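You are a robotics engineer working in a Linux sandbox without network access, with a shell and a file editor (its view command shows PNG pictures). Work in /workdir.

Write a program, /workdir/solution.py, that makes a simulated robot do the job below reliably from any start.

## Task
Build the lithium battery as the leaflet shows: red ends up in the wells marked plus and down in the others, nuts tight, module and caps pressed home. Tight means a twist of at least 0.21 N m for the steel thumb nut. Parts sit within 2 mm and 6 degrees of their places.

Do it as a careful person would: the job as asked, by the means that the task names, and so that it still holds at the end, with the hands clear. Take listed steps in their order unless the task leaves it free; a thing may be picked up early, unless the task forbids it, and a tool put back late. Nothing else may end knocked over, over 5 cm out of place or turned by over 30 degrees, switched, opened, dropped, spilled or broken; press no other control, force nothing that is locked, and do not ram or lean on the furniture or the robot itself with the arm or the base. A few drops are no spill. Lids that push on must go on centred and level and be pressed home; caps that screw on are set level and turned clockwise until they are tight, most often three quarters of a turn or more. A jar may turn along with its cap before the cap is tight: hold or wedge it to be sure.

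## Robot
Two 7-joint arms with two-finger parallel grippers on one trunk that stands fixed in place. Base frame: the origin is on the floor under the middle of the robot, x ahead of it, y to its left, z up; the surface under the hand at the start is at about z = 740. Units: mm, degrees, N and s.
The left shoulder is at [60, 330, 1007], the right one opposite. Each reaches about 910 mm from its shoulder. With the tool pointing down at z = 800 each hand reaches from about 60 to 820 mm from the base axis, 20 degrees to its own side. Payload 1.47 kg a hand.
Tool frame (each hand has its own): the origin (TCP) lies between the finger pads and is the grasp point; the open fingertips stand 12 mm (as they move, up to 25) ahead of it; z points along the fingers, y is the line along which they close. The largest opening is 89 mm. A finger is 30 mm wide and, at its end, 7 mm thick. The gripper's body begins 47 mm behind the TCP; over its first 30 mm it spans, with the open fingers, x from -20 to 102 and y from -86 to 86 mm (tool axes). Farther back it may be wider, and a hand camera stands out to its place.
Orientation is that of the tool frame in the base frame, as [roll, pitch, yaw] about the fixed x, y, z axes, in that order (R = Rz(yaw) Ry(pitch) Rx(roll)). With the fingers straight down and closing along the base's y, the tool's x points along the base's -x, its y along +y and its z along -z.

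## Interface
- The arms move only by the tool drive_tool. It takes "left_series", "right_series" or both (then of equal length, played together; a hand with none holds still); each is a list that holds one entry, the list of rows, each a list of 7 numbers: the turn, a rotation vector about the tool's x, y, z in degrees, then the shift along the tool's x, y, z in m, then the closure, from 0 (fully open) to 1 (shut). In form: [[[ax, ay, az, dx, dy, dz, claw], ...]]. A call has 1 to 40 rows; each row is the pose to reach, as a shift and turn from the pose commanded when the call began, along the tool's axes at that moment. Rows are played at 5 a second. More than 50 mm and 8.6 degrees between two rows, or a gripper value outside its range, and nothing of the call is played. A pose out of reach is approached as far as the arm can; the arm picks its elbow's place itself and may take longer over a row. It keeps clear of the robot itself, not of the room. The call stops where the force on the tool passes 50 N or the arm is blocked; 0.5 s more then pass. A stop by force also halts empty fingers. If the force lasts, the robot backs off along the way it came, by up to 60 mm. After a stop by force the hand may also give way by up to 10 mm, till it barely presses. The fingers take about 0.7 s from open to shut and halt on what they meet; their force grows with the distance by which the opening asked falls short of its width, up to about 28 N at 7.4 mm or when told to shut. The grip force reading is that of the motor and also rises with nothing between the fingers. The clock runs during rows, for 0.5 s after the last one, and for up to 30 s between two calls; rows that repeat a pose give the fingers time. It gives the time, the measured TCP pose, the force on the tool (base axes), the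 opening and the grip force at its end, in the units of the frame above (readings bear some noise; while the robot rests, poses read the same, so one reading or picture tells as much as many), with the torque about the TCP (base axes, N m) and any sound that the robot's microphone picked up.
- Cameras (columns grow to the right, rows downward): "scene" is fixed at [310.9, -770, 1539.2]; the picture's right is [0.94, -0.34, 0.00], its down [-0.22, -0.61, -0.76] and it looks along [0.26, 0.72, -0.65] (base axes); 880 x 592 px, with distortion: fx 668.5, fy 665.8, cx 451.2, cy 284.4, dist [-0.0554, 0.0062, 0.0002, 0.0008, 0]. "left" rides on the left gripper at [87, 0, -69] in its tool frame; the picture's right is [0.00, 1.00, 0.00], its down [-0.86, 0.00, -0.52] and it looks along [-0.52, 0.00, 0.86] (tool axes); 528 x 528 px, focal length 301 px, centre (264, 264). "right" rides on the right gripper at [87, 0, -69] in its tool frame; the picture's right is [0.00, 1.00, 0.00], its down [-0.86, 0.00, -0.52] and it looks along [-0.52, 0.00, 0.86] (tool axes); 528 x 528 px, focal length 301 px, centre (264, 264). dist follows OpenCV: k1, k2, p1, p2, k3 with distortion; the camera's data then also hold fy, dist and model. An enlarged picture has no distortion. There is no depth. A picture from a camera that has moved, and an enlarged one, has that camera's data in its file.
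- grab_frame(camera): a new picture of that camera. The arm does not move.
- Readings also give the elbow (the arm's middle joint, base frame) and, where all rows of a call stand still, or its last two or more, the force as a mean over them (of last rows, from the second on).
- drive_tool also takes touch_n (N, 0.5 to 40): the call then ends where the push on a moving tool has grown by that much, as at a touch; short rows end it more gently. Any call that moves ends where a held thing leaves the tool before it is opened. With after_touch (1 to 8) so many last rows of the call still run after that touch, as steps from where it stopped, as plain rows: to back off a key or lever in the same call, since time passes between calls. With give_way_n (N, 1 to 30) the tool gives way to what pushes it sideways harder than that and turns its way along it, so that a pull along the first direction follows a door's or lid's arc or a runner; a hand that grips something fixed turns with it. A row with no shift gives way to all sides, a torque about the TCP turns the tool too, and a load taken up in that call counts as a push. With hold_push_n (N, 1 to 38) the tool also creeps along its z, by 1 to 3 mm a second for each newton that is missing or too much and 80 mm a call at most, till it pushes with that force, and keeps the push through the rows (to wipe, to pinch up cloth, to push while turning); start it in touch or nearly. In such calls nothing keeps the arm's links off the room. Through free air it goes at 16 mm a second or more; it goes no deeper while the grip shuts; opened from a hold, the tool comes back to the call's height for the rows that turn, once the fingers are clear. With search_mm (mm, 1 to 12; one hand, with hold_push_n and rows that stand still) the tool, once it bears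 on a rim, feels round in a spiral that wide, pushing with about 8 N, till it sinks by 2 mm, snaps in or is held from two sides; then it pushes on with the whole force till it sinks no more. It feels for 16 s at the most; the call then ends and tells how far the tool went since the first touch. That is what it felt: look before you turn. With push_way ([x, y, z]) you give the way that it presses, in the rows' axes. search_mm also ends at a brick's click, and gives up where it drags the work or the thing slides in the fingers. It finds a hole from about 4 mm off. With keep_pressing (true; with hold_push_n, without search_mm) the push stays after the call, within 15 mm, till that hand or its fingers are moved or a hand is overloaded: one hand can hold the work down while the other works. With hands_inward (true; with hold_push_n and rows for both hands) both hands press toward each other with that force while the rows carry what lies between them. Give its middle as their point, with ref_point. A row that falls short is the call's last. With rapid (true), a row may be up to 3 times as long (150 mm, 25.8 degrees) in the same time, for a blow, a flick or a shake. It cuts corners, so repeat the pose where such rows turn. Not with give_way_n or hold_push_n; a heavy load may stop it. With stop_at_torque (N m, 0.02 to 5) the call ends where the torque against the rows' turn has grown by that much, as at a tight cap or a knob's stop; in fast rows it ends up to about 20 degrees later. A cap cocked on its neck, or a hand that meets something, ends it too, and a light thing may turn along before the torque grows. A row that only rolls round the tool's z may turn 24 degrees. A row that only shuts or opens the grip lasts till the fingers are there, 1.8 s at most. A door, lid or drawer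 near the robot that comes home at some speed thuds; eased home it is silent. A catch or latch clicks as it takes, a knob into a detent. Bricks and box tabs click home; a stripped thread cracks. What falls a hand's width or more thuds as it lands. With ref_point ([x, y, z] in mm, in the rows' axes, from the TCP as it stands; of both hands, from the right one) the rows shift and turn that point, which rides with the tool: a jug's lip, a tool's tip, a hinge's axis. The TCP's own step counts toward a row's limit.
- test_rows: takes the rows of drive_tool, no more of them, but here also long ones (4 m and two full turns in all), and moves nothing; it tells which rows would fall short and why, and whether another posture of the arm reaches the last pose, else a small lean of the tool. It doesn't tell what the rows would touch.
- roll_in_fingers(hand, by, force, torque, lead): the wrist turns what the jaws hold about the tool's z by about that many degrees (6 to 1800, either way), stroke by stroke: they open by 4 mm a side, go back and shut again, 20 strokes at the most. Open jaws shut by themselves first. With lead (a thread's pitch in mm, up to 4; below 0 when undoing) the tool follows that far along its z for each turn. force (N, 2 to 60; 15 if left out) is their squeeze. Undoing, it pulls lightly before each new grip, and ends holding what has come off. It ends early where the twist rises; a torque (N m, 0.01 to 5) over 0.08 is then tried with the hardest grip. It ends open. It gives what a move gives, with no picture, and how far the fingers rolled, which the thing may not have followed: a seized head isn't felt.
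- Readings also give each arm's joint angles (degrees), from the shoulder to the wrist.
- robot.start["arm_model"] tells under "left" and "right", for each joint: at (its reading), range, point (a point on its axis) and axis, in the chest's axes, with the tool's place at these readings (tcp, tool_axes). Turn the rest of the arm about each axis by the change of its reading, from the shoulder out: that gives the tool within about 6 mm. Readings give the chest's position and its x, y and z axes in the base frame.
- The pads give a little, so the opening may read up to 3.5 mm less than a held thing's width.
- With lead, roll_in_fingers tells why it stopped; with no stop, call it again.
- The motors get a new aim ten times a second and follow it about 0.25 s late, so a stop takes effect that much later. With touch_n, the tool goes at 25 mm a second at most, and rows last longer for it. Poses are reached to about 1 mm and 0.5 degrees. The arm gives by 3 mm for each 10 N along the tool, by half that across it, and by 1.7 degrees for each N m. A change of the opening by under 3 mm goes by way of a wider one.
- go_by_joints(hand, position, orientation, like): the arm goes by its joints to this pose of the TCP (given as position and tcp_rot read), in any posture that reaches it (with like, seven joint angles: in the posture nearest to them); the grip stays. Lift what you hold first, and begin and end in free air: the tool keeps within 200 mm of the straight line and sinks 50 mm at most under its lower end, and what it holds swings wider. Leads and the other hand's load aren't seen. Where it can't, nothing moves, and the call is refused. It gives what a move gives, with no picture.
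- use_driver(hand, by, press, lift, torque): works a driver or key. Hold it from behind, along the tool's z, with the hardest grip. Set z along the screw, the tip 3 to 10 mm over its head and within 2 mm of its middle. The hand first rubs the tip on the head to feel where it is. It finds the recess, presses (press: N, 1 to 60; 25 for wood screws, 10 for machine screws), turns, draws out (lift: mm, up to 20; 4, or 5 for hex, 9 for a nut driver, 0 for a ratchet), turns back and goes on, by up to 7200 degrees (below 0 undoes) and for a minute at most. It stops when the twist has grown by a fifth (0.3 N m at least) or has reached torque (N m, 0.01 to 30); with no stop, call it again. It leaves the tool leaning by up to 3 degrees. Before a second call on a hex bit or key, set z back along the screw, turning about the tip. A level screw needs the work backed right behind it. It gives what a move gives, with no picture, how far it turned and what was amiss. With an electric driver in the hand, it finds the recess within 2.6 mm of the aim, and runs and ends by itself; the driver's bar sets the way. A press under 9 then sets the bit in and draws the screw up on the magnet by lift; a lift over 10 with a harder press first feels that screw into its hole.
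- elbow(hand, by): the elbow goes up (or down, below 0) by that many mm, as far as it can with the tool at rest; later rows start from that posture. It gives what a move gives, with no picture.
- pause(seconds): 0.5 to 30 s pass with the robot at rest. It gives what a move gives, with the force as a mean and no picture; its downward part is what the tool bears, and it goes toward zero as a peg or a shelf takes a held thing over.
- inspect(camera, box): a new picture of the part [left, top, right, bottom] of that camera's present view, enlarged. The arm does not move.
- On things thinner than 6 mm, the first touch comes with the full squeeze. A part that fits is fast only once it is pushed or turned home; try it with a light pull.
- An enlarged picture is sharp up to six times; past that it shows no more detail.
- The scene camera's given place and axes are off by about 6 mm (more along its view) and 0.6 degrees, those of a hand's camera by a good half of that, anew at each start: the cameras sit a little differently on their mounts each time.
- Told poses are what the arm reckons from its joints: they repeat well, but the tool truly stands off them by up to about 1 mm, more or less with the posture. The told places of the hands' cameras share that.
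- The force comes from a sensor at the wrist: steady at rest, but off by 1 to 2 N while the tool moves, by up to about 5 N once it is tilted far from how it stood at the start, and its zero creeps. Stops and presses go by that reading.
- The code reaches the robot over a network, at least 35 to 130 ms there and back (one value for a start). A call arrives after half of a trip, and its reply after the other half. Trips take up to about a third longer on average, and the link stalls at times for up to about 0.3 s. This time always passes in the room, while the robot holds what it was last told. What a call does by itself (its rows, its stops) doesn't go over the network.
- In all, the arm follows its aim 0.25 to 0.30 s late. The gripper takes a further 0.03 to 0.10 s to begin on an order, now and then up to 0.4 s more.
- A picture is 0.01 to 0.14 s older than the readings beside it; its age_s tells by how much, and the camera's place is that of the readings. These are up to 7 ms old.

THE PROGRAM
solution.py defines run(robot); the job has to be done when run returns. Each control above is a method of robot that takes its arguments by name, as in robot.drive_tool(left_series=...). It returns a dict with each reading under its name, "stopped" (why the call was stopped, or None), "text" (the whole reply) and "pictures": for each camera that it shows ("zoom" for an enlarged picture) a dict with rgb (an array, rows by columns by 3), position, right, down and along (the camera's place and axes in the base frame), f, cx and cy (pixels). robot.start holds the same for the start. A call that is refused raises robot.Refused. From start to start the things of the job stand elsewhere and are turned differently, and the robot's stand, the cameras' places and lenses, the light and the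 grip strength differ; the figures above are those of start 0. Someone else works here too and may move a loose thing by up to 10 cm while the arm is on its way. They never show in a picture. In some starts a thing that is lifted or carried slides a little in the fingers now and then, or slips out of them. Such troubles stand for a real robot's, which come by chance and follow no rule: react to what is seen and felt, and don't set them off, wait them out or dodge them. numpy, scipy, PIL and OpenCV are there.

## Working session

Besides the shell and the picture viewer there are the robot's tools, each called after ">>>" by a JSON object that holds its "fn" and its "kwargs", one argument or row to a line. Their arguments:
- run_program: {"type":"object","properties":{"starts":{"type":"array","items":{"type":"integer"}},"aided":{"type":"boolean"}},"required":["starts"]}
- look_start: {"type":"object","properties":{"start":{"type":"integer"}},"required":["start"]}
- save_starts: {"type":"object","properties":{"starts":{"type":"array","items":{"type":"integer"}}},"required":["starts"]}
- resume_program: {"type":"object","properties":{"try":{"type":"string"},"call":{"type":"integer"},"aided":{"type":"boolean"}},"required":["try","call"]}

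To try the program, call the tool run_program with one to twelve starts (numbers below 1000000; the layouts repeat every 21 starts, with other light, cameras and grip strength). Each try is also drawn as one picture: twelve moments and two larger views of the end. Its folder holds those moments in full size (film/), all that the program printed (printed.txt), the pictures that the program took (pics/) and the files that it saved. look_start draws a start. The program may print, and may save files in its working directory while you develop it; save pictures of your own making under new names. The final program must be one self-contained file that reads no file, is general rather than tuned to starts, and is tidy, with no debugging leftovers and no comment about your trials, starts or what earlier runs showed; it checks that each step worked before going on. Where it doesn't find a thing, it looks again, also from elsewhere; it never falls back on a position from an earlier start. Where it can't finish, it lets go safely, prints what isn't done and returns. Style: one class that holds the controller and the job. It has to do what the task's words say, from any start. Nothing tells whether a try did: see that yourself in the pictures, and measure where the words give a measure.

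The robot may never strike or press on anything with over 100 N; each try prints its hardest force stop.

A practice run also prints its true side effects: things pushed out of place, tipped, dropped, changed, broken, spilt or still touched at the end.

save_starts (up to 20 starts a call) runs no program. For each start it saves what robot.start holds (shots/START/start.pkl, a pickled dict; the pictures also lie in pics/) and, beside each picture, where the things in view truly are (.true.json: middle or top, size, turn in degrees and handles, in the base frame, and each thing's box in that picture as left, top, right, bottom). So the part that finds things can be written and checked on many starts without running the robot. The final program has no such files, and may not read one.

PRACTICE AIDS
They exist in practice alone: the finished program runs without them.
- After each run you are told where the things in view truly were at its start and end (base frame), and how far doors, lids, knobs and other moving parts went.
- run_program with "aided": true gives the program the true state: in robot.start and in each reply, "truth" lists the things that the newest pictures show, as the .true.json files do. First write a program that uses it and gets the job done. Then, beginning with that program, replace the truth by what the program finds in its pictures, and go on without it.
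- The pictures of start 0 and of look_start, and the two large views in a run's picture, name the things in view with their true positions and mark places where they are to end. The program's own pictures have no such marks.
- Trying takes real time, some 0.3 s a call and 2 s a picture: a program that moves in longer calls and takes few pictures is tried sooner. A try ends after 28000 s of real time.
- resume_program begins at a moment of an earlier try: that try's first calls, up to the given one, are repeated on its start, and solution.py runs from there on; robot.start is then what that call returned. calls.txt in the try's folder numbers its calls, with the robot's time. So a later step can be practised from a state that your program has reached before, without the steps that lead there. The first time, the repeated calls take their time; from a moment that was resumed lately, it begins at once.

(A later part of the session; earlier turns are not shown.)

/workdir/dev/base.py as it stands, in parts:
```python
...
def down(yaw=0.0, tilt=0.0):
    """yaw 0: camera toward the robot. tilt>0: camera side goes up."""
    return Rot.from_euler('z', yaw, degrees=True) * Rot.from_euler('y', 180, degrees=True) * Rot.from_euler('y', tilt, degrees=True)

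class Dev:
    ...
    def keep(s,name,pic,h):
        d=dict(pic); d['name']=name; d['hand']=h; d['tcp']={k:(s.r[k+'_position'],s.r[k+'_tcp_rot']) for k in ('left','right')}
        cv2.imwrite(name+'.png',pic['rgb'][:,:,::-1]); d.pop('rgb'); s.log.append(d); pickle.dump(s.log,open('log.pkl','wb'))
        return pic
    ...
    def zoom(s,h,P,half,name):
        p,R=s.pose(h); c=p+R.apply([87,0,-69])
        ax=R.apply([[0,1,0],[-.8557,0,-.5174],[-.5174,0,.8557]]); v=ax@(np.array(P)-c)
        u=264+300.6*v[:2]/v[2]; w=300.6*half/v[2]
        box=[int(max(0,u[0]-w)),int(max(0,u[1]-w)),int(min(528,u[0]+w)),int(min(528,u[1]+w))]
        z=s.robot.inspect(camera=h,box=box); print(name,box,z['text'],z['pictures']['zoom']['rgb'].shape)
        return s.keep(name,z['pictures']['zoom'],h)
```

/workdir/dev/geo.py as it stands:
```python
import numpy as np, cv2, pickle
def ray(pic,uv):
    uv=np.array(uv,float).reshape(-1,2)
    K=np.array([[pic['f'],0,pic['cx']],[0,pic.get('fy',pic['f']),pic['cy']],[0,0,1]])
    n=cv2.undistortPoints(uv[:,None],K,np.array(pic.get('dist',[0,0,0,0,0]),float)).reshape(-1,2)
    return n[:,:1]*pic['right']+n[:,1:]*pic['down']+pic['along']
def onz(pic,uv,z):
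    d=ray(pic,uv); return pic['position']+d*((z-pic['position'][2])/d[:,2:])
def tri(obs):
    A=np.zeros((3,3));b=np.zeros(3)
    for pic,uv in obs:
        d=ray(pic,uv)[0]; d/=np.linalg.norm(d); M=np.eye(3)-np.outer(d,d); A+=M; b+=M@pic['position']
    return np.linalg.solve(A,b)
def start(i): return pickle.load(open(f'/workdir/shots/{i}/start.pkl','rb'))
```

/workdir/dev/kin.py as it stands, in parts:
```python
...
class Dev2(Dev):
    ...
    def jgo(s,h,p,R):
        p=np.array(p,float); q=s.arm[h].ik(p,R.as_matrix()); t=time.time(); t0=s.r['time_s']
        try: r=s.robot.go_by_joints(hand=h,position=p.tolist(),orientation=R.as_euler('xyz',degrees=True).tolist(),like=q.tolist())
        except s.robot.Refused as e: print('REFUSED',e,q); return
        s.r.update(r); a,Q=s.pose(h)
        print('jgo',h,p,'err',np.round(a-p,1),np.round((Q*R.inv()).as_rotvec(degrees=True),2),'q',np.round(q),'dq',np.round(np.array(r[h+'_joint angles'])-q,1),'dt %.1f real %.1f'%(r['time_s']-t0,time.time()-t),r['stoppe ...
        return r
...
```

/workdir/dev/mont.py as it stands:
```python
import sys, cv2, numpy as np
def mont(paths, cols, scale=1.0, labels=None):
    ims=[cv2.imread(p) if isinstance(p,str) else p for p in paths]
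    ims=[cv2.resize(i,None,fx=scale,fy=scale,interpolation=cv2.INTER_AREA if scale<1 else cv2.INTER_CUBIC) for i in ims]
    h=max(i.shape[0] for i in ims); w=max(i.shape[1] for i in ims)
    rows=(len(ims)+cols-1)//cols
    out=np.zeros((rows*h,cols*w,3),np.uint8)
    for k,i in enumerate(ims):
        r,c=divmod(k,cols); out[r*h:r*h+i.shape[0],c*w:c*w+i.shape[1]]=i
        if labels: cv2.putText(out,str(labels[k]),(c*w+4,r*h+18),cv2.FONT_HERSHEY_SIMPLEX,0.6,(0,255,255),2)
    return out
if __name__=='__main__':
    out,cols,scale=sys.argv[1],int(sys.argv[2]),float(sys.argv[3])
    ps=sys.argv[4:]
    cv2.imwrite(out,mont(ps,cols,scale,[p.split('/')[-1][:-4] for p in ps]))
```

>>> {"fn": "run_program", "kwargs": {
  "starts": [1]
}}

```text
start 1: the program ran to its end; ended at 46 s after 22 calls; force stops 0; side effects: none; picture: runs/006_start1/film.png
truly, at the start (base frame, mm): lithium cell middle [373.0, 259.0, 786.0], turned -79.0 degrees; lithium cell middle [740.0, 147.0, 756.0], turned -90.0 degrees; lithium cell middle [415.0, 162.0, 786.0], turned 25.0 degrees; lithium cell middle [481.0, 286.0, 786.0], turned -166.0 degrees; lithium cell middle [631.0, 355.0, 775.0], turned 89.0 degrees; lithium cell middle [481.0, 162.0, 786.0], turned 51.0 degrees; lithium cell middle [573.0, 371.0, 775.0], turned -64.0 degrees; lithium cell middle [547.0, 224.0, 786.0], turned 44.0 degrees; lithium cell middle [547.0, 162.0, 786.0], turned -51.0 degrees; lithium cell middle [675.0, -41.0, 786.0], turned -177.0 degrees; lithium cell middle [613.0, 224.0, 786.0], turned -3.0 degrees; lithium cell middle [677.0, 300.0, 786.0], turned 180.0 degrees; cell divider middle [520.0, -239.0, 784.0], turned 0.0 degrees; contact lid middle [425.0, -39.0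, 765.0], turned -90.0 degrees; steel thumb nut middle [405.0, -327.0, 762.0], turned -157.0 degrees; steel thumb nut middle [649.0, -282.0, 762.0], turned -146.0 degrees
truly, at the end (base frame, mm): lithium cell middle [373.0, 259.0, 786.0], turned -79.0 degrees; lithium cell middle [740.0, 147.0, 756.0], turned -90.0 degrees; lithium cell middle [415.0, 162.0, 786.0], turned 25.0 degrees; lithium cell middle [481.0, 286.0, 786.0], turned -166.0 degrees; lithium cell middle [631.0, 355.0, 775.0], turned 89.0 degrees; lithium cell middle [481.0, 162.0, 786.0], turned 51.0 degrees; lithium cell middle [573.0, 371.0, 775.0], turned -64.0 degrees; lithium cell middle [547.0, 224.0, 786.0], turned 44.0 degrees; lithium cell middle [547.0, 162.0, 786.0], turned -51.0 degrees; lithium cell middle [675.0, -41.0, 786.0], turned -177.0 degrees; lithium cell middle [613.0, 224.0, 786.0], turned -3.0 degrees; lithium cell middle [677.0, 300.0, 786.0], turned 180.0 degrees; cell divider middle [520.0, -239.0, 784.0], turned 0.0 degrees; contact lid middle [425.0, -39.0, 765.0], turned -90.0 degrees; steel thumb nut middle [405.0, -327.0, 762.0], turned -157.0 degrees; steel thumb nut middle [649.0, -282.0, 762.0], turned -146.0 degrees
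]]
jgo right [ 400. -250. 1020.] err [-0.2 -0.1  0. ] [-0.1  0.1  0.1] q [ 13. -25.   0. 132.   0.  73. 103.] dq [-0.6  0.1  0.5 -0.1  0.2  0.1 -0.3] dt 5.6 real 4.9 
jgo right [ 400. -250. 1020.] err [-0.4  0.3  0. ] [-0.2 -0.   0.3] q [ 13. -25.   0. 132.   0.  73.  13.] dq [ 0.4 -0.  -0.1  0.  -0.2  0.1 -0. ] dt 2.6 real 3.0 
go right [ 600 -100  950] err [ 0.9 -1.1 -0.8] [ 0.1  0.1 -0.2] F [-0.2, -0.1, -0.2] 
    right J [18.4, 23.6, 5.5, 88.8, -2.2, 67.7, 24.5] t 15.8
go right [ 300 -400  950] err [-0.3  0.8  0. ] [ 0.3 -0.2 -0.3] F [-0.1, 0.5, 0.0] 
    right J [-1.4, -47.1, -12.8, 157.0, -9.7, 69.6, -6.6] t 18.6
go right [ 450 -100  950] err [-0.7  1.  -1.4] [-0.4  0.4  0.5] F [0.4, 0.5, -0.1] 
    right J [33.2, -1.7, -2.4, 121.9, -0.3, 60.3, -59.6] t 21.6
go right [ 450 -100  950] err [ 0.2 -0.5  0.2] [ 0.3 -0.3 -0.2] F [0.1, 0.0, -0.4] 
    right J [30.3, -2.5, 0.2, 122.7, 0.1, 59.4, 30.6] t 24.8
go right [ 300 -400  950] err [-0.9  0.5  0.5] [-0.22 -0.01 -0.  ] F [0.2, 0.1, 0.2] 
    right J [2.2, -47.9, -15.6, 156.9, -12.4, 70.3, 55.9] t 27.8
jgo left [ 420.  200. 1050.] err [ 0.1 -0.7 -0.5] [ 0. -0.  0.] q [ 20. -19.   0. 122.   0.  77.  20.] dq [ 1.9  0.1 -1.5 -0.  -0.5 -0.   0.5] dt 2.4 real 1.7 
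jgo left [ 420.  150. 1000.] err [-0.4  0.5 -0.1] [-0.2   0.14  0.19] q [ -13.   10.    0.  142.   83.  105. -151.] dq [ 0.2 -0.  -0.3  0.3  0.1  0.1 -0.1] dt 4.2 real 4.4 
jgo right [ 420. -130. 1000.] err [-0.5 -0.8 -0.1] [-0.1  0.  -0.1] q [ 29. -12.   0. 124.   0.  68.  29.] dq [-0.8 -0.1  0.7  0.1  0.1  0.  -0.1] dt 2.3 real 1.9 
grip 0 88.7 0.0 38.3
g_side [150, 47, 378, 274] 2.32 times; it has an f, cx and cy of its own (528, 528, 3)
jgo right [ 420. -130. 1000.] err [-0.6  0.   0.1] [-0.  -0.1  0. ] q [ 29. -12.   0. 124.   0.  68. 119.] dq [-5.1 -0.2  4.7  0.1  1.1 -0.1 -0.9] dt 2.7 real 2.3 
grip 0 88.7 0.2 41.9
g_front0 [151, 47, 378, 274] 2.33 times; it has an f, cx and cy of its own (528, 528, 3)
jgo right [ 420. -130. 1000.] err [-0.5  0.1  0.1] [ 0.  -0.1  0.1] q [ 29. -12.   0. 124.   0.  68. 119.] dq [-5.1 -0.1  4.7  0.1  1.1 -0.1 -1. ] dt 0.9 real 0.7 
grip 0.6 35.6 0.0 44.1
g_front1 [151, 47, 378, 274] 2.33 times; it has an f, cx and cy of its own (528, 528, 3)
jgo right [ 420. -130. 1000.] err [-0.5  0.1  0.1] [ 0.  -0.1  0.1] q [ 29. -12.   0. 124.   0.  68. 119.] dq [-5.1 -0.1  4.7  0.1  1.1 -0.1 -1. ] dt 0.9 real 0.8 
grip 1 0.0 23.2 46.0
g_front2 [151, 47, 378, 274] 2.33 times; it has an f, cx and cy of its own (528, 528, 3)
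```

```bash
cd /workdir && python3 - <<'E'
import sys; sys.path.insert(0,'dev')
from geo import *; from mont import mont
from scipy.spatial.transform import Rotation as Rot
L=pickle.load(open('runs/006_start1/log.pkl','rb'))
outs=[]
for d in L:
    im=cv2.imread('runs/006_start1/'+d['name']+'.png')
    im=(255*(im/255.)**0.55).astype(np.uint8)
    p=np.array(d['tcp']['right'][0]); R=Rot.from_euler('xyz',d['tcp']['right'][1],degrees=True).as_matrix()
    ax=R[:,0] if d['name']=='g_side' else R[:,1]
    s=2.4
    a,b=np.meshgrid((np.arange(600)-300)/s,(np.arange(600)-500)/s)
    P=p+a[...,None]*ax+b[...,None]*R[:,2]-d['position']
    z=P@d['along']; u=d['cx']+d['f']*(P@d['right'])/z; v=d['cy']+d['f']*(P@d['down'])/z
    o=cv2.remap(im,u.astype('f'),v.astype('f'),cv2.INTER_LINEAR)
    for k in range(-120,121,20):
        cv2.line(o,(int(300+k*s),0),(int(300+k*s),599),(0,255,0) if k==0 else (0,140,140),1); cv2.putText(o,str(k),(int(300+k*s),595),0,0.35,(0,0,255))
    for k in range(-200,41,20):
        cv2.line(o,(0,int(500+k*s)),(599,int(500+k*s)),(0,255,0) if k==0 else (0,140,140),1); cv2.putText(o,str(k),(0,int(500+k*s)),0,0.35,(0,0,255))
    outs.append(o); print(R.T@(d['position']-p))
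cv2.imwrite('view/a.png',mont(outs,2))
E
```

```text
[  -1.03250639 -362.27183616  -73.03239455]
[-362.29944819   -0.75869328  -72.3987861 ]
[-362.29927365   -0.85869297  -72.39861157]
[-362.29944819   -0.75869328  -72.3987861 ]
```

View /workdir/view/a.png

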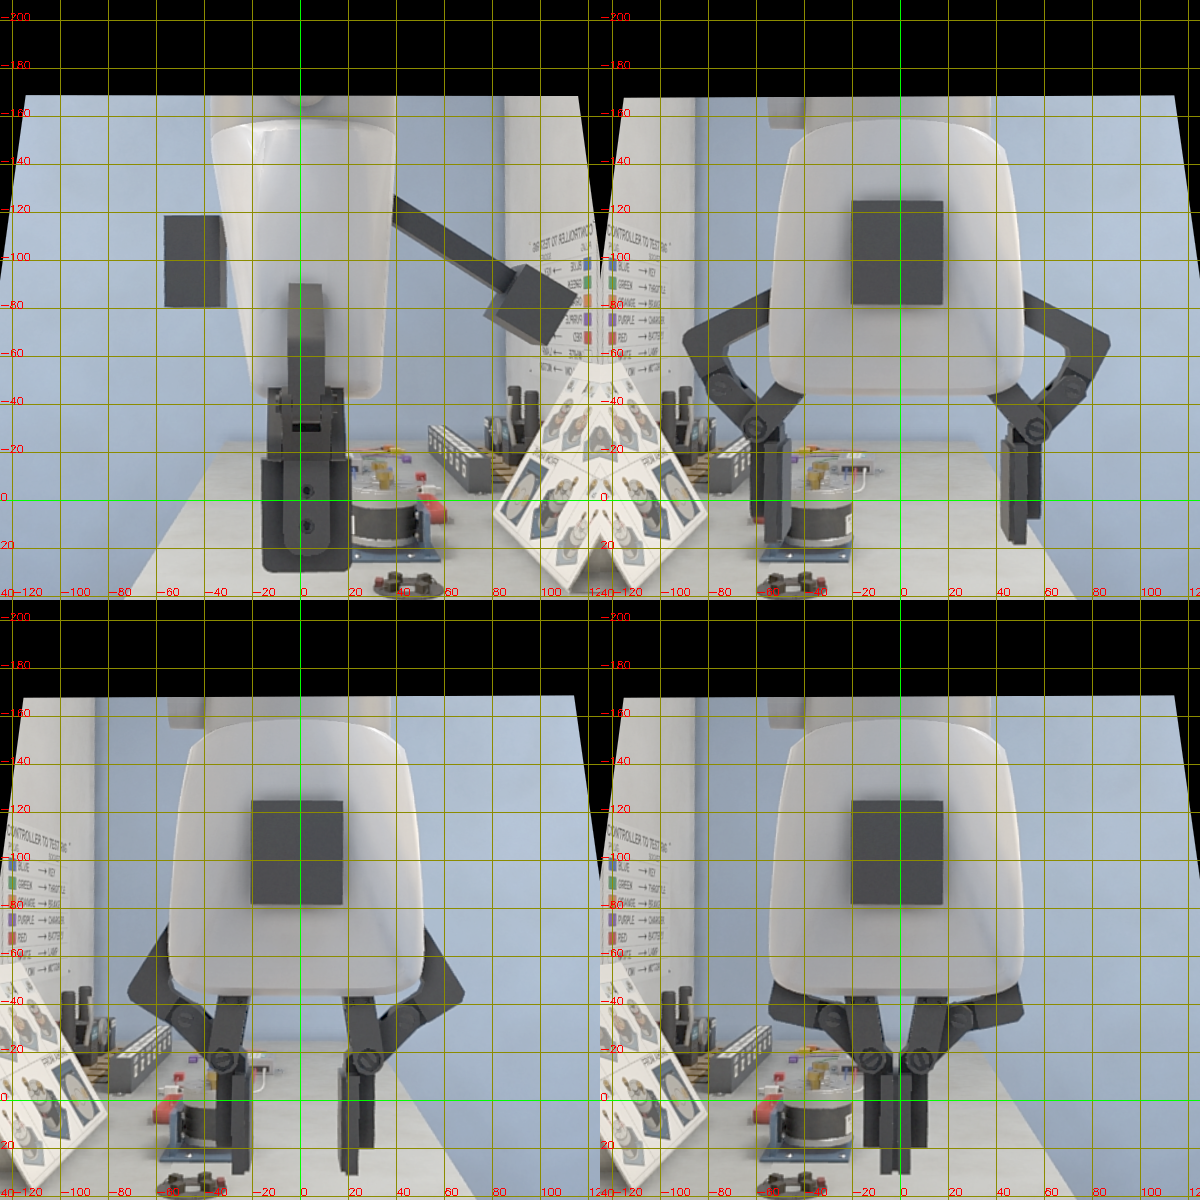

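```bash
cd /workdir
cat >> dev/kin.py <<'E'
def ori(heading,tilt=0.0): return down(heading+180,tilt)
def viewpose(target,heading,tilt,slant,dist):
    """camera at dist from target; ray is slant degrees off vertical (camera displaced toward heading)."""
    R=ori(heading,tilt); a=np.radians(heading); s=np.radians(slant)
    c=np.array(target,float)+dist*np.array([np.cos(a)*np.sin(s),np.sin(a)*np.sin(s),np.cos(s)])
    return c-R.apply([87,0,-69]),R
E
cat > dev/p4.py <<'E'
def run(robot):
    d=Dev2(robot); h='right'
    d.jgo('left',[400,330,1050],down(-90))
    k=0
    for hd,tilt,slant in [(-90,31,0),(-45,10,10),(0,31,0),(0,0,20),(50,45,-10),(110,20,5),(110,0,35),(-100,0,35)]:
        d.jgo(h,*viewpose([485,-39,760],hd,tilt,slant,310))
        for y in (-140,-39,62): d.zoom(h,[485,y,770],65,f'H{k}_{y}')
        k+=1
    k=0
    for hd,tilt,slant in [(-90,31,0),(0,31,0),(0,0,35),(110,0,30)]:
        d.jgo(h,*viewpose([325,-39,760],hd,tilt,slant,300))
        for y in (-140,-39,62): d.zoom(h,[325,y,765],65,f'L{k}_{y}')
        k+=1
E
cat dev/base.py dev/kin.py dev/p4.py > solution.py
```

```text
(no output)
```

>>> {"fn": "run_program", "kwargs": {
  "starts": [16]
}}

```text
start 16: the program ran to its end; ended at 38 s after 49 calls; force stops 0; side effects: none; picture: runs/007_start16/film.png
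truly, at the start (base frame, mm): lithium cell middle [573.0, 242.0, 786.0], turned 34.0 degrees; lithium cell middle [269.0, 356.0, 775.0], turned -7.0 degrees; lithium cell middle [315.0, 162.0, 786.0], turned 25.0 degrees; lithium cell middle [381.0, 286.0, 786.0], turned -166.0 degrees; lithium cell middle [384.0, 363.0, 775.0], turned -127.0 degrees; lithium cell middle [381.0, 162.0, 786.0], turned 51.0 degrees; lithium cell middle [504.0, 371.0, 775.0], turned 6.0 degrees; lithium cell middle [447.0, 224.0, 786.0], turned 44.0 degrees; lithium cell middle [447.0, 162.0, 786.0], turned -51.0 degrees; lithium cell middle [596.0, 154.0, 775.0], turned 152.0 degrees; lithium cell middle [513.0, 224.0, 786.0], turned -3.0 degrees; lithium cell middle [253.0, 170.0, 786.0], turned 5.0 degrees; cell divider middle [420.0, -239.0, 784.0], turned 0.0 degrees; contact lid middle [325.0, -39.0, 765.0], turned -90.0 degrees; steel thumb nut middle [228.0, -153.0, 751.0], turned 117.0 degrees; steel thumb nut middle [291.0, -417.0, 751.0], turned 51.0 degrees
truly, at the end (base frame, mm): lithium cell middle [573.0, 242.0, 786.0], turned 34.0 degrees; lithium cell middle [269.0, 356.0, 775.0], turned -7.0 degrees; lithium cell middle [315.0, 162.0, 786.0], turned 25.0 degrees; lithium cell middle [381.0, 286.0, 786.0], turned -166.0 degrees; lithium cell middle [384.0, 363.0, 775.0], turned -127.0 degrees; lithium cell middle [381.0, 162.0, 786.0], turned 51.0 degrees; lithium cell middle [504.0, 371.0, 775.0], turned 6.0 degrees; lithium cell middle [447.0, 224.0, 786.0], turned 44.0 degrees; lithium cell middle [447.0, 162.0, 786.0], turned -51.0 degrees; lithium cell middle [596.0, 154.0, 775.0], turned 152.0 degrees; lithium cell middle [513.0, 224.0, 786.0], turned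 -3.0 degrees; lithium cell middle [253.0, 170.0, 786.0], turned 5.0 degrees; cell divider middle [420.0, -239.0, 784.0], turned 0.0 degrees; contact lid middle [325.0, -39.0, 765.0], turned -90.0 degrees; steel thumb nut middle [228.0, -153.0, 751.0], turned 117.0 degrees; steel thumb nut middle [291.0, -417.0, 751.0], turned 51.0 degrees
  0.  63. -66.] dq [-0.5  0.   0.5 -0.1 -0.1  0.1  0.2] dt 1.7 real 1.4 
H6_-140 [178, 300, 290, 412] 4.71 times; it has an f, cx and cy of its own (528, 528, 3)
H6_-39 [199, 225, 328, 355] 4.06 times; it has an f, cx and cy of its own (528, 528, 3)
H6_62 [227, 120, 382, 275] 3.41 times; it has an f, cx and cy of its own (528, 528, 3)
jgo right [ 469.23 -128.43  944.94] err [-0.3  0.  -0. ] [ 0.18 -0.13 -0.  ] q [ 26.  -1.   0. 122.   0.  59. 126.] dq [ 9.7 -0.2 -9.7  0.2 -0.1 -0.2  0.1] dt 4.8 real 3.9 
H7_-140 [164, 113, 321, 270] 3.36 times; it has an f, cx and cy of its own (528, 528, 3)
H7_-39 [198, 224, 328, 354] 4.06 times; it has an f, cx and cy of its own (528, 528, 3)
H7_62 [223, 302, 334, 413] 4.76 times; it has an f, cx and cy of its own (528, 528, 3)
jgo right [325.     0.04 956.05] err [ 0.3 -0.1  0.4] [ 0.2  -0.17  0.  ] q [ 60.  13.   0. 102. -15.  92. 153.] dq [-0.4 -0.2  0.4  0.2 -0.2 -0.2  0.1] dt 1.7 real 1.3 
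L0_-140 [198, 93, 331, 225] 3.97 times; it has an f, cx and cy of its own (528, 528, 3)
L0_-39 [198, 196, 331, 328] 3.97 times; it has an f, cx and cy of its own (528, 528, 3)
L0_62 [198, 299, 330, 431] 4.00 times; it has an f, cx and cy of its own (528, 528, 3)
jgo right [285.96 -39.   956.05] err [-0.2 -0.  -0. ] [-0.17 -0.    0.1 ] q [ 66. -28.   0. 152. -38.  50.  89.] dq [ 0.4  0.1 -0.2 -0.1 -0.2  0.2  0.1] dt 2.3 real 2.1 
L1_-140 [300, 196, 432, 329] 3.97 times; it has an f, cx and cy of its own (528, 528, 3)
L1_-39 [197, 196, 329, 329] 3.97 times; it has an f, cx and cy of its own (528, 528, 3)
L1_62 [94, 196, 226, 329] 3.97 times; it has an f, cx and cy of its own (528, 528, 3)
jgo right [410.07 -39.   936.75] err [0.8 0.2 0.1] [ 0.  -0.   0.2] q [ 40.  -1.   0. 123.   0.  58.  40.] dq [ 3.9  0.1 -3.9 -0.1 -0.   0.1 -0.2] dt 2.1 real 1.7 
L2_-140 [300, 221, 432, 354] 3.97 times; it has an f, cx and cy of its own (528, 528, 3)
L2_-39 [197, 221, 330, 353] 3.97 times; it has an f, cx and cy of its own (528, 528, 3)
L2_62 [94, 221, 227, 353] 3.97 times; it has an f, cx and cy of its own (528, 528, 3)
jgo right [303.45  20.2  950.81] err [-0.7  0.1 -0.1] [-0.09 -0.03  0.1 ] q [ 55.  -7.   0. 128.   0.  60. -55.] dq [-3.1 -0.   3.  -0.   0.4  0.  -0.3] dt 2.9 real 2.5 
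L3_-140 [177, 274, 290, 388] 4.63 times; it has an f, cx and cy of its own (528, 528, 3)
L3_-39 [198, 194, 330, 326] 4.00 times; it has an f, cx and cy of its own (528, 528, 3)
L3_62 [227, 81, 386, 240] 3.32 times; it has an f, cx and cy of its own (528, 528, 3)
```

```bash
cd /workdir && cat >> dev/geo.py <<'E'
def load(run):
    L=pickle.load(open(f'/workdir/runs/{run}/log.pkl','rb'))
    for d in L: d['rgb']=cv2.imread(f'/workdir/runs/{run}/'+d['name']+'.png')[:,:,::-1].copy()
    return L
def proj(d,P):
    P=P-d['position']; z=P@d['along']
    return np.stack([d['cx']+d['f']*(P@d['right'])/z, d['cy']+d.get('fy',d['f'])*(P@d['down'])/z],-1)
def ortho(d,x0,x1,y0,y1,z,s):
    """rows: x descending; cols: y descending"""
    X,Y=np.meshgrid(np.arange(x1,x0,-1/s),np.arange(y1,y0,-1/s),indexing='ij')
    uv=proj(d,np.stack([X,Y,np.full_like(X,z)],-1)).astype('f')
    return cv2.remap(d['rgb'],uv[...,0],uv[...,1],cv2.INTER_LINEAR)
E
python3 - <<'E'
import sys; sys.path.insert(0,'dev')
from geo import *; from mont import mont
L=load('007_start16'); D={d['name']:d for d in L}
for d in L[:3]: print(d['f'],d['cx'],d['cy'])
cv2.imwrite('view/a.png',mont([D[n]['rgb'][:,:,::-1] for n in ['H2_-140','H2_62','H6_-140','H7_-140','L1_-140','L2_-39']],3))
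E
```

```text
1211.6 270.0 677.1
1211.6 270.0 268.0
1220.9 268.1 -142.2
```

View /workdir/view/a.png

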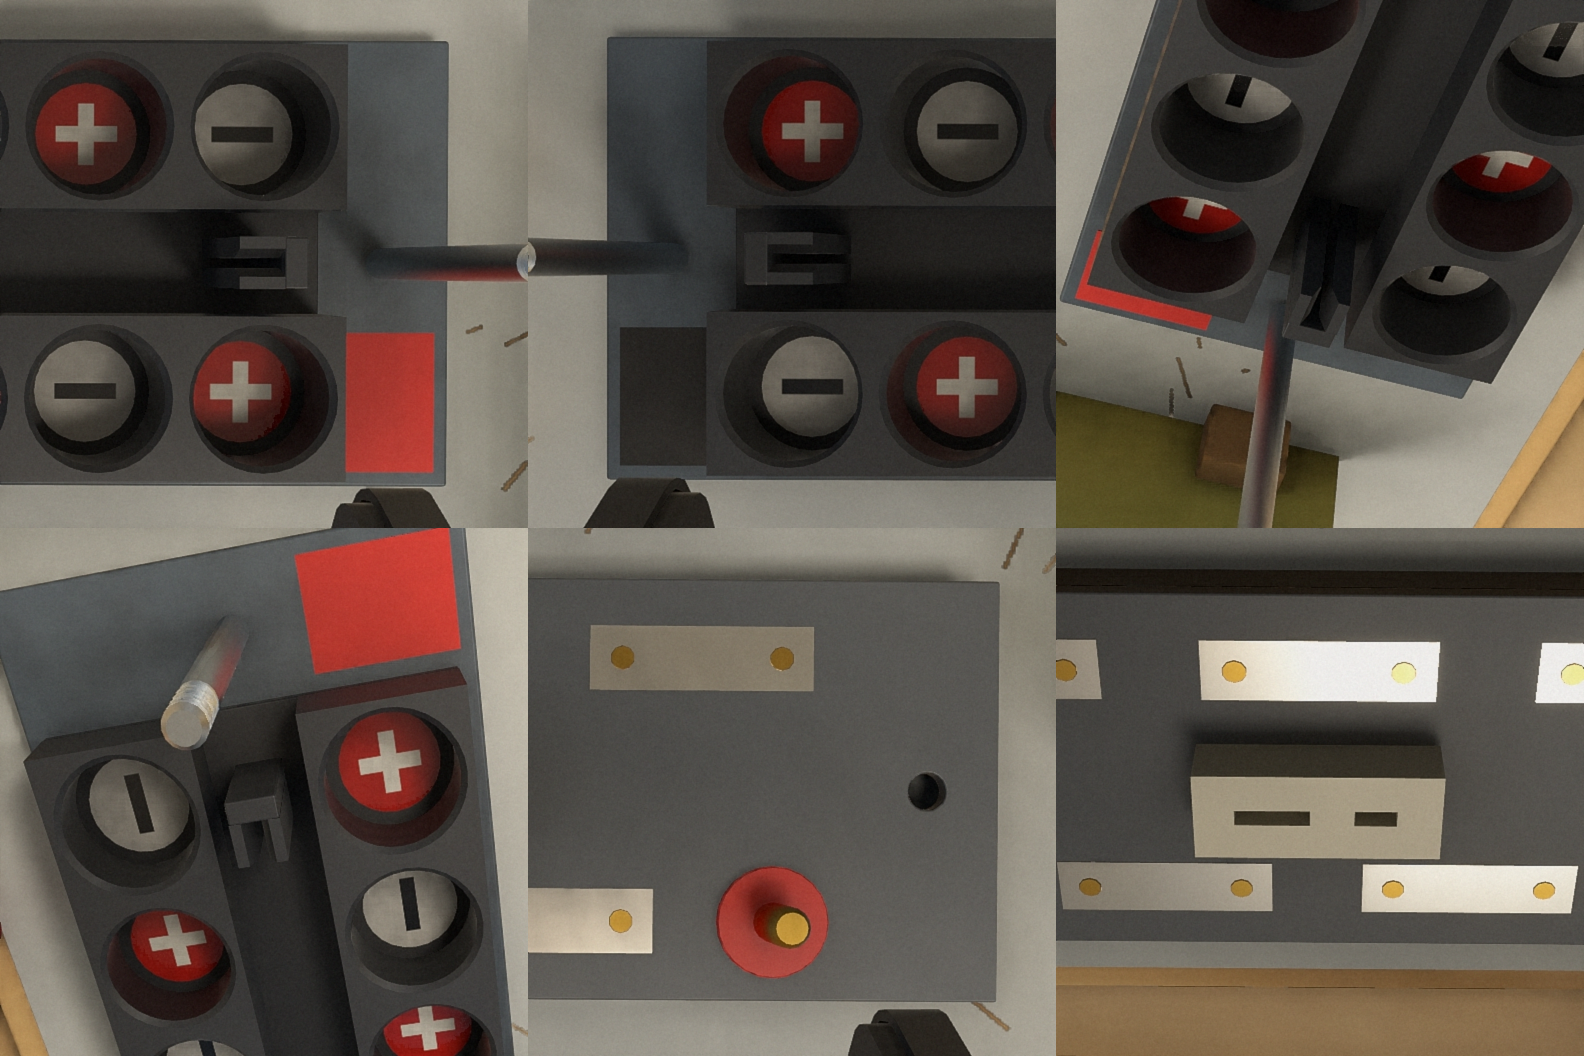

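```bash
cd /workdir && cat > dev/meas.py <<'E'
import sys; sys.path.insert(0,'/workdir/dev')
from geo import *; from mont import mont
from scipy.spatial.transform import Rotation as Rot
from scipy.ndimage import map_coordinates, gaussian_filter
np.set_printoptions(suppress=True,precision=2,linewidth=200)
def prep(d):
    im=gaussian_filter(d['rgb'].astype('f'),(0.8,0.8,0)); g=im.mean(2)
    d['ch']={'light':g,'dark':-g,'red':im[...,0]-(im[...,1]+im[...,2])/2,'gold':im[...,0]-im[...,2]}
    d['ax']=np.array([d['right'],d['down'],d['along']]); return d
def pj(d,P,c):
    v=Rot.from_rotvec(c[3:]/300).apply((P-d['position'])@d['ax'].T-c[:3])
    return v[:,:2]/v[:,2:]*d['f']+[d['cx'],d['cy']]
def rect(x,y,z,a,b): return np.array([[x-a/2,y-b/2,z],[x+a/2,y-b/2,z],[x+a/2,y+b/2,z],[x-a/2,y+b/2,z]])
def circ(x,y,z,d,n=24):
    t=np.arange(n)*2*np.pi/n; return np.c_[x+d/2*np.cos(t),y+d/2*np.sin(t),np.full(n,z)]
def fit(views,model,G,free,ranges,cam,freecam=True,show=None):
    for rng in ranges:
        sh=model(G); off=np.cumsum([0]+[len(s[0]) for s in sh]); S=[]
        for d in views:
            I=[];W=[];N=[];U=[]
            for k,(V,ch) in enumerate(sh):
                uv=pj(d,V,cam); hull=cv2.convexHull(uv.astype('f'),returnPoints=False)[:,0]
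                for a,b in zip(hull,np.roll(hull,-1)):
                    e=uv[b]-uv[a]; l=np.linalg.norm(e); m=max(1,int(l/8)); t=(np.arange(m)+.5)/m
                    n=np.array([e[1],-e[0]])/l
                    if n@(uv[a]-uv.mean(0))<0: n=-n
                    p=uv[a]+t[:,None]*e; ok=(p>rng+2).all(1)&(p<526-rng).all(1); p=p[ok]; t=t[ok]
                    if not len(p): continue
                    s=np.arange(-rng-1,rng+1.01,.5); q=p[:,None]+s[None,:,None]*n
                    pr=map_coordinates(d['ch'][ch],[q[...,1],q[...,0]],order=1); g=pr[:,:-4]-pr[:,4:]
                    j=g[:,1:-1].argmax(1)+1; r=np.arange(len(j)); g0,g1,g2=g[r,j-1],g[r,j],g[r,j+1]
                    good=(g1>G.get('thr',10))&(g1>=g0)&(g1>=g2); pos=s[j+2]+.25*(g0-g2)/np.minimum(g0-2*g1+g2,-1e-6)
                    for i in np.where(good)[0]: I.append((off[k]+a,off[k]+b)); W.append(t[i]); N.append(n); U.append(n@p[i]+pos[i])
            if I: S.append((d,np.array(I),np.array(W)[:,None],np.array(N),np.array(U)))
        def res(x,split=False):
            g=dict(G); g.update(zip(free,x)); c=x[len(free):] if freecam else cam
            V=np.vstack([s[0] for s in model(g)])
            o=[(pj(d,V[I[:,0]]*(1-W)+V[I[:,1]]*W,c)*N).sum(1)-U for d,I,W,N,U in S]
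            return o if split else np.concatenate(o)
        from scipy.optimize import least_squares
        x=np.r_[[G[k] for k in free],cam if freecam else []]
        r=least_squares(res,x,loss='cauchy',f_scale=max(.7,rng/6),max_nfev=15)
        G.update(zip(free,r.x)); cam=r.x[len(free):] if freecam else cam
    print('n',len(r.fun),'med',np.median(abs(r.fun)).round(2),'cam',cam,{k:round(float(G[k]),2) for k in free})
    return cam,[(s[0]['name'],o) for s,o in zip(S,res(r.x,True))]
def draw(d,sh,cam):
    im=(255*(d['rgb'][:,:,::-1]/255.)**.6).astype(np.uint8).copy()
    for V,ch in sh:
        uv=pj(d,V,cam); cv2.polylines(im,[(cv2.convexHull(uv.astype('f'))*16).astype(int)],True,(0,255,0),1,cv2.LINE_AA,4)
    return im
def place(sh,x,y,yaw):
    R=Rot.from_euler('z',yaw,degrees=True); return [(R.apply(V)+[x,y,0],c) for V,c in sh]
def holder(g):
    sh=[(np.vstack([rect(0,0,g['pz'],g['pw'],g['pl']),rect(0,0,g['z0'],g['pw'],g['pl'])]),'dark'),(rect(g['rx'],g['ry'],g['pz'],g['rw'],g['rl']),'red')]
    if g['fine']:
      for r,sx in enumerate((1,-1)):
        for i in range(6):
            x,y=sx*g['row'],(2.5-i)*g['pitch']
            if (i+r)%2==0: sh+=[(rect(x,y,g['sz'],g['bw'],g['bl']),'light'),(rect(x,y,g['sz'],g['bl'],g['bw']),'light')]
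            else: sh+=[(rect(x,y,g['sz'],g['bw'],g['bl']),'dark'),(circ(x,y,g['sz'],g['dd']),'light')]
    return place(sh,g['x'],g['y'],g['yaw'])
if __name__=='__main__':
    L=[prep(d) for d in load('007_start16')]; D={d['name']:d for d in L}; H=[d for d in L if d['name'][0]=='H']
    G=dict(x=485,y=-39,yaw=0,z0=751,pz=755,pw=112,pl=310,rx=-35,ry=-135,rw=36,rl=32,row=32,pitch=40,sz=758,bw=4,bl=16,dd=26,fine=0)
    cam,_=fit(H,holder,G,['x','y','yaw','pw','pl','rx','ry'],[30,20,10],np.zeros(6))
    cam,_=fit(H,holder,G,['x','y','yaw','pw','pl','rx','ry','rw','rl','pz'],[10,5,3],cam)
    G['fine']=1
    cv2.imwrite('view/a.png',mont([draw(D[n],holder(G),cam) for n in ['H2_-140','H2_62']],2))
    pickle.dump((G,cam),open('view/g.pkl','wb'))
E
python3 dev/meas.py
```

```text
n 2801 med 0.57 cam [ 0.93  1.91 -3.75 -1.23 -0.51  2.17] {'x': 486.08, 'y': -39.11, 'yaw': 0.01, 'pw': 116.62, 'pl': 311.92, 'rx': -36.35, 'ry': -136.52}
n 2570 med 0.29 cam [ 1.1   1.08 -2.77 -0.38 -0.41  1.83] {'x': 485.96, 'y': -39.17, 'yaw': -0.05, 'pw': 115.55, 'pl': 308.78, 'rx': -36.03, 'ry': -80.19, 'rw': 36.18, 'rl': 141.71, 'pz': 756.88}
```

View /workdir/view/a.png

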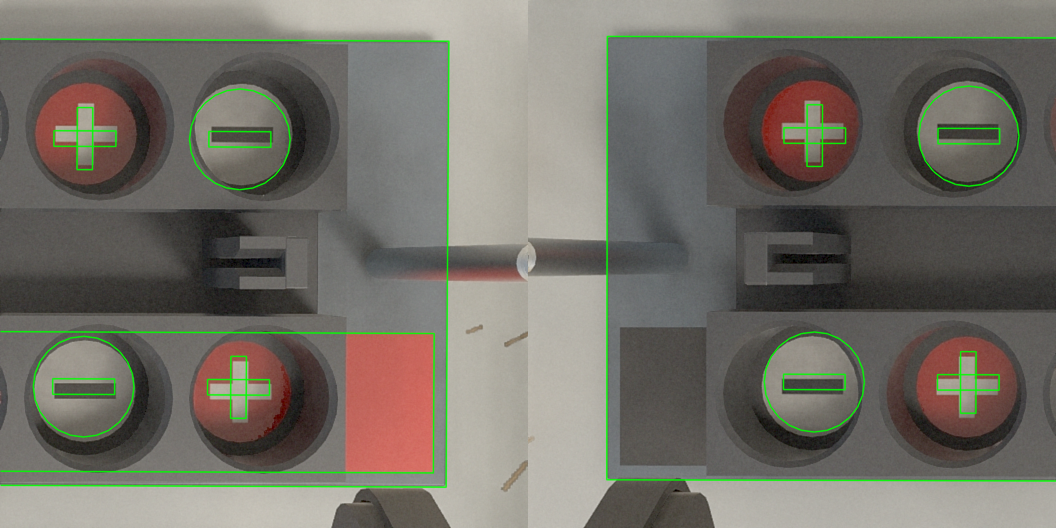

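```bash
cd /workdir && cat > dev/meas2.py <<'E'
from meas import *
L=[prep(d) for d in load('007_start16')]; D={d['name']:d for d in L}; H=[d for d in L if d['name'][0]=='H']; LL=[d for d in L if d['name'][0]=='L']
G,cam=pickle.load(open('/workdir/view/g.pkl','rb')); G.update(ry=-136,rl=30,row=33)
cam,_=fit(H,holder,G,['x','y','yaw','pw','pl','rx','ry','rw','rl','pz','row','pitch','sz','bw','bl','dd'],[5,3,2,2],cam)
G0=dict(G)
def up(g):
    sh=[]
    for sx in (1,-1):
        sh.append((rect(sx*g['bx'],0,g['bz'],g['bww'],g['bll']),'light'))
    return place(sh,g['x'],g['y'],g['yaw'])
G.update(bx=33,bz=780,bww=40,bll=242,thr=3)
fit(H,up,G,['bx','bz','bww','bll'],[10,6,3,2],cam,False)
def rims(g): return place([(circ(sx*g['row'],(2.5-i)*g['pitch'],g['rz'],g['rd']),'dark') for sx in (1,-1) for i in range(6)],g['x'],g['y'],g['yaw'])
for rd,rz in ((36,G['bz']),(33,G['bz']-2)):
    G.update(rz=rz,rd=rd); fit(H,rims,G,['rz','rd'],[4,3,2],cam,False)
def posts(g): return place([(rect(0,s*g['qy'],g['qz'],g['qw'],g['ql']),'light') for s in (1,-1)],g['x'],g['y'],g['yaw'])
G.update(qy=96,qz=795,qw=12,ql=16); fit(H,posts,G,['qy','qz','qw','ql'],[10,6,3,2],cam,False)
def tips(g): return place([(circ(0,s*g['ty'],g['tz'],g['td']),'light') for s in (1,-1)],g['x'],g['y'],g['yaw'])
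from scipy.optimize import least_squares
def tri2(obs): return least_squares(lambda P:np.concatenate([pj(D[n],P[None],cam)[0]-uv for n,uv in obs]),[485,-39,800]).x
print('tip',tri2([('H2_-140',(532,262)),('H7_-140',(185,193))]),'post',tri2([('H2_-140',(307,237)),('H7_-140',(227,268))]),tri2([('H2_-140',(307,289)),('H7_-140',(276,261))]))
def lid(g):
    z=g['lz']
    sh=[(np.vstack([rect(0,0,z,g['lw'],g['ll']),rect(0,0,z-2,g['lw'],g['ll'])]),'dark')]
    for x,y in [(g['row'],2*g['pitch']),(g['row'],0),(g['row'],-2*g['pitch']),(-g['row'],g['pitch']),(-g['row'],-g['pitch'])]:
        sh.append((rect(x,y,g['barz'],g['barw'],g['barl']),'light'))
    sh+=[(rect(0,0,g['cz'],g['cw'],g['cl']),'light'),(rect(0,g['s1y'],g['cz'],g['sw'],g['s1l']),'dark'),(rect(0,g['s2y'],g['cz'],g['sw'],g['s2l']),'dark')]
    sh+=[(circ(g['dx'],-g['dy'],g['dz'],g['dd']),'red'),(circ(g['dx'],g['dy'],g['dz'],g['dd']),'dark')]
    sh+=[(circ(0,s*g['hy'],z,g['hd']),'dark') for s in (1,-1)]+[(circ(g['dx'],s*g['dy'],g['tz'],g['td']),'gold') for s in (1,-1)]
    return place(sh,g['x'],g['y'],g['yaw'])
K=dict(G,x=326,y=-39,yaw=0,lz=764,lw=106,ll=310,barz=764.5,barw=16,barl=56,cz=779,cw=24,cl=60,s1y=11,s1l=18,s2y=-14,s2l=10,sw=4,dx=-33,dy=100,dz=765,dd=28,hy=138,hd=9,tz=779,td=8,thr=8)
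fr='x y yaw lz lw ll barz barw barl cz cw cl s1y s1l s2y s2l sw dx dy dz dd hy hd tz td'.split()
fit(LL,lid,K,fr,[10,6,4,3,2,2],cam,False)
G.update(ty=K['hy'],tz=850,td=7)
cv2.imwrite('/workdir/view/a.png',mont([draw(D[n],holder(G)+up(G)+rims(G)+posts(G),cam) for n in ['H2_-140','H6_-140','H7_-140']]+[draw(D[n],lid(K),cam) for n in ['L1_-140','L2_-39','L3_-140']],3))
E
cd dev && python3 meas2.py
```

```text
n 6198 med 0.3 cam [ 1.13  1.04 -3.03 -0.34 -0.37  1.58] {'x': 485.96, 'y': -39.13, 'yaw': -0.09, 'pw': 115.64, 'pl': 308.96, 'rx': -36.05, 'ry': -131.45, 'rw': 36.2, 'rl': 39.51, 'pz': 756.92, 'row': 32.95, 'pitch': 39.92, 'sz': 760.6, 'bw': 4.01, 'bl': 15.76, 'dd': 26.04}
n 3122 med 0.33 cam [ 1.13  1.04 -3.03 -0.34 -0.37  1.58] {'bx': 32.92, 'bz': 778.45, 'bww': 39.98, 'bll': 239.46}
n 4738 med 0.35 cam [ 1.13  1.04 -3.03 -0.34 -0.37  1.58] {'rz': 778.36, 'rd': 36.19}
n 3016 med 0.39 cam [ 1.13  1.04 -3.03 -0.34 -0.37  1.58] {'rz': 776.78, 'rd': 33.11}
n 323 med 0.37 cam [ 1.13  1.04 -3.03 -0.34 -0.37  1.58] {'qy': 97.66, 'qz': 791.25, 'qw': 12.14, 'ql': 15.78}
tip [ 486.79 -173.47  833.37] post [ 491.27 -145.51  788.38] [ 479.41 -145.38  789.04]
n 4101 med 0.36 cam [ 1.13  1.04 -3.03 -0.34 -0.37  1.58] {'x': 326.03, 'y': -38.82, 'yaw': -0.09, 'lz': 763.81, 'lw': 105.88, 'll': 309.74, 'barz': 764.75, 'barw': 16.14, 'barl': 56.06, 'cz': 778.34, 'cw': 24.14, 'cl': 60.07, 's1y': 11.0, 's1l': 18.16, 's2y': -14.02, 's2l': 10.18, 'sw': 4.16, 'dx': -32.96, 'dy': 97.74, 'dz': 765.46, 'dd': 28.06, 'hy': 136.91, 'hd': 9.65, 'tz': 779.8, 'td': 7.63}
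```

View /workdir/view/a.png

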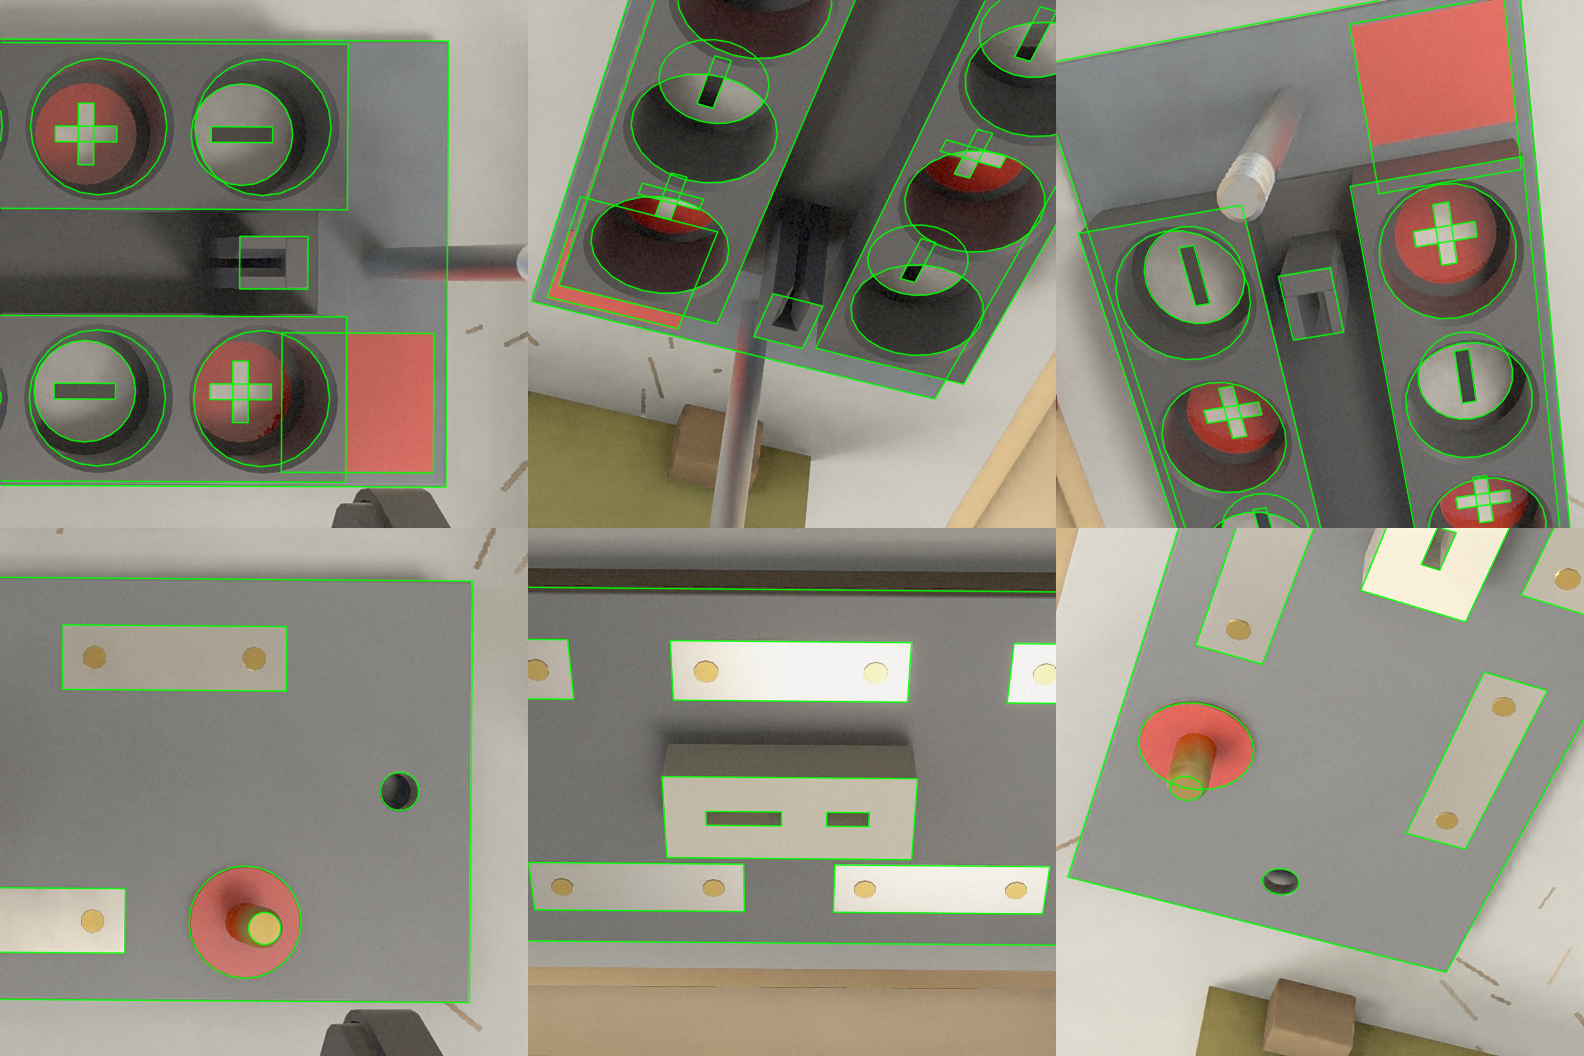

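```bash
cd /workdir
cat > dev/p5.py <<'E'
def run(robot):
    d=Dev2(robot); h='right'
    d.jgo('left',[400,330,1050],down(-90))
    d.jgo(h,*viewpose([600,-400,750],0,31,0,330))
    r=robot.grab_frame(camera=h); d.keep('f0',r['pictures'][h],h)
    T=[t for t in r['truth'] if 'cell' not in t['name'] and 'lid' not in t['name'] and t['centre'][1]<-380] if isinstance(r['truth'],list) else r['truth']
    for t in T: print(t)
    if isinstance(T,dict): return
    for i,t in enumerate(T):
        for k,(hd,tilt,slant,dist) in enumerate([(0,31,0,220),(90,0,50,230),(-90,0,50,230),(170,0,55,230)]):
            if k==3 and t['centre'][0]<560: continue
            try: d.jgo(h,*viewpose(t['centre'],hd if k<3 else 150,tilt,slant,dist))
            except Exception as e: continue
            d.zoom(h,t['centre'],45 if 'module' in t['name'] else 24,f'P{i}_{k}')
E
cat dev/base.py dev/kin.py dev/p5.py > solution.py
```

```text
(no output)
```

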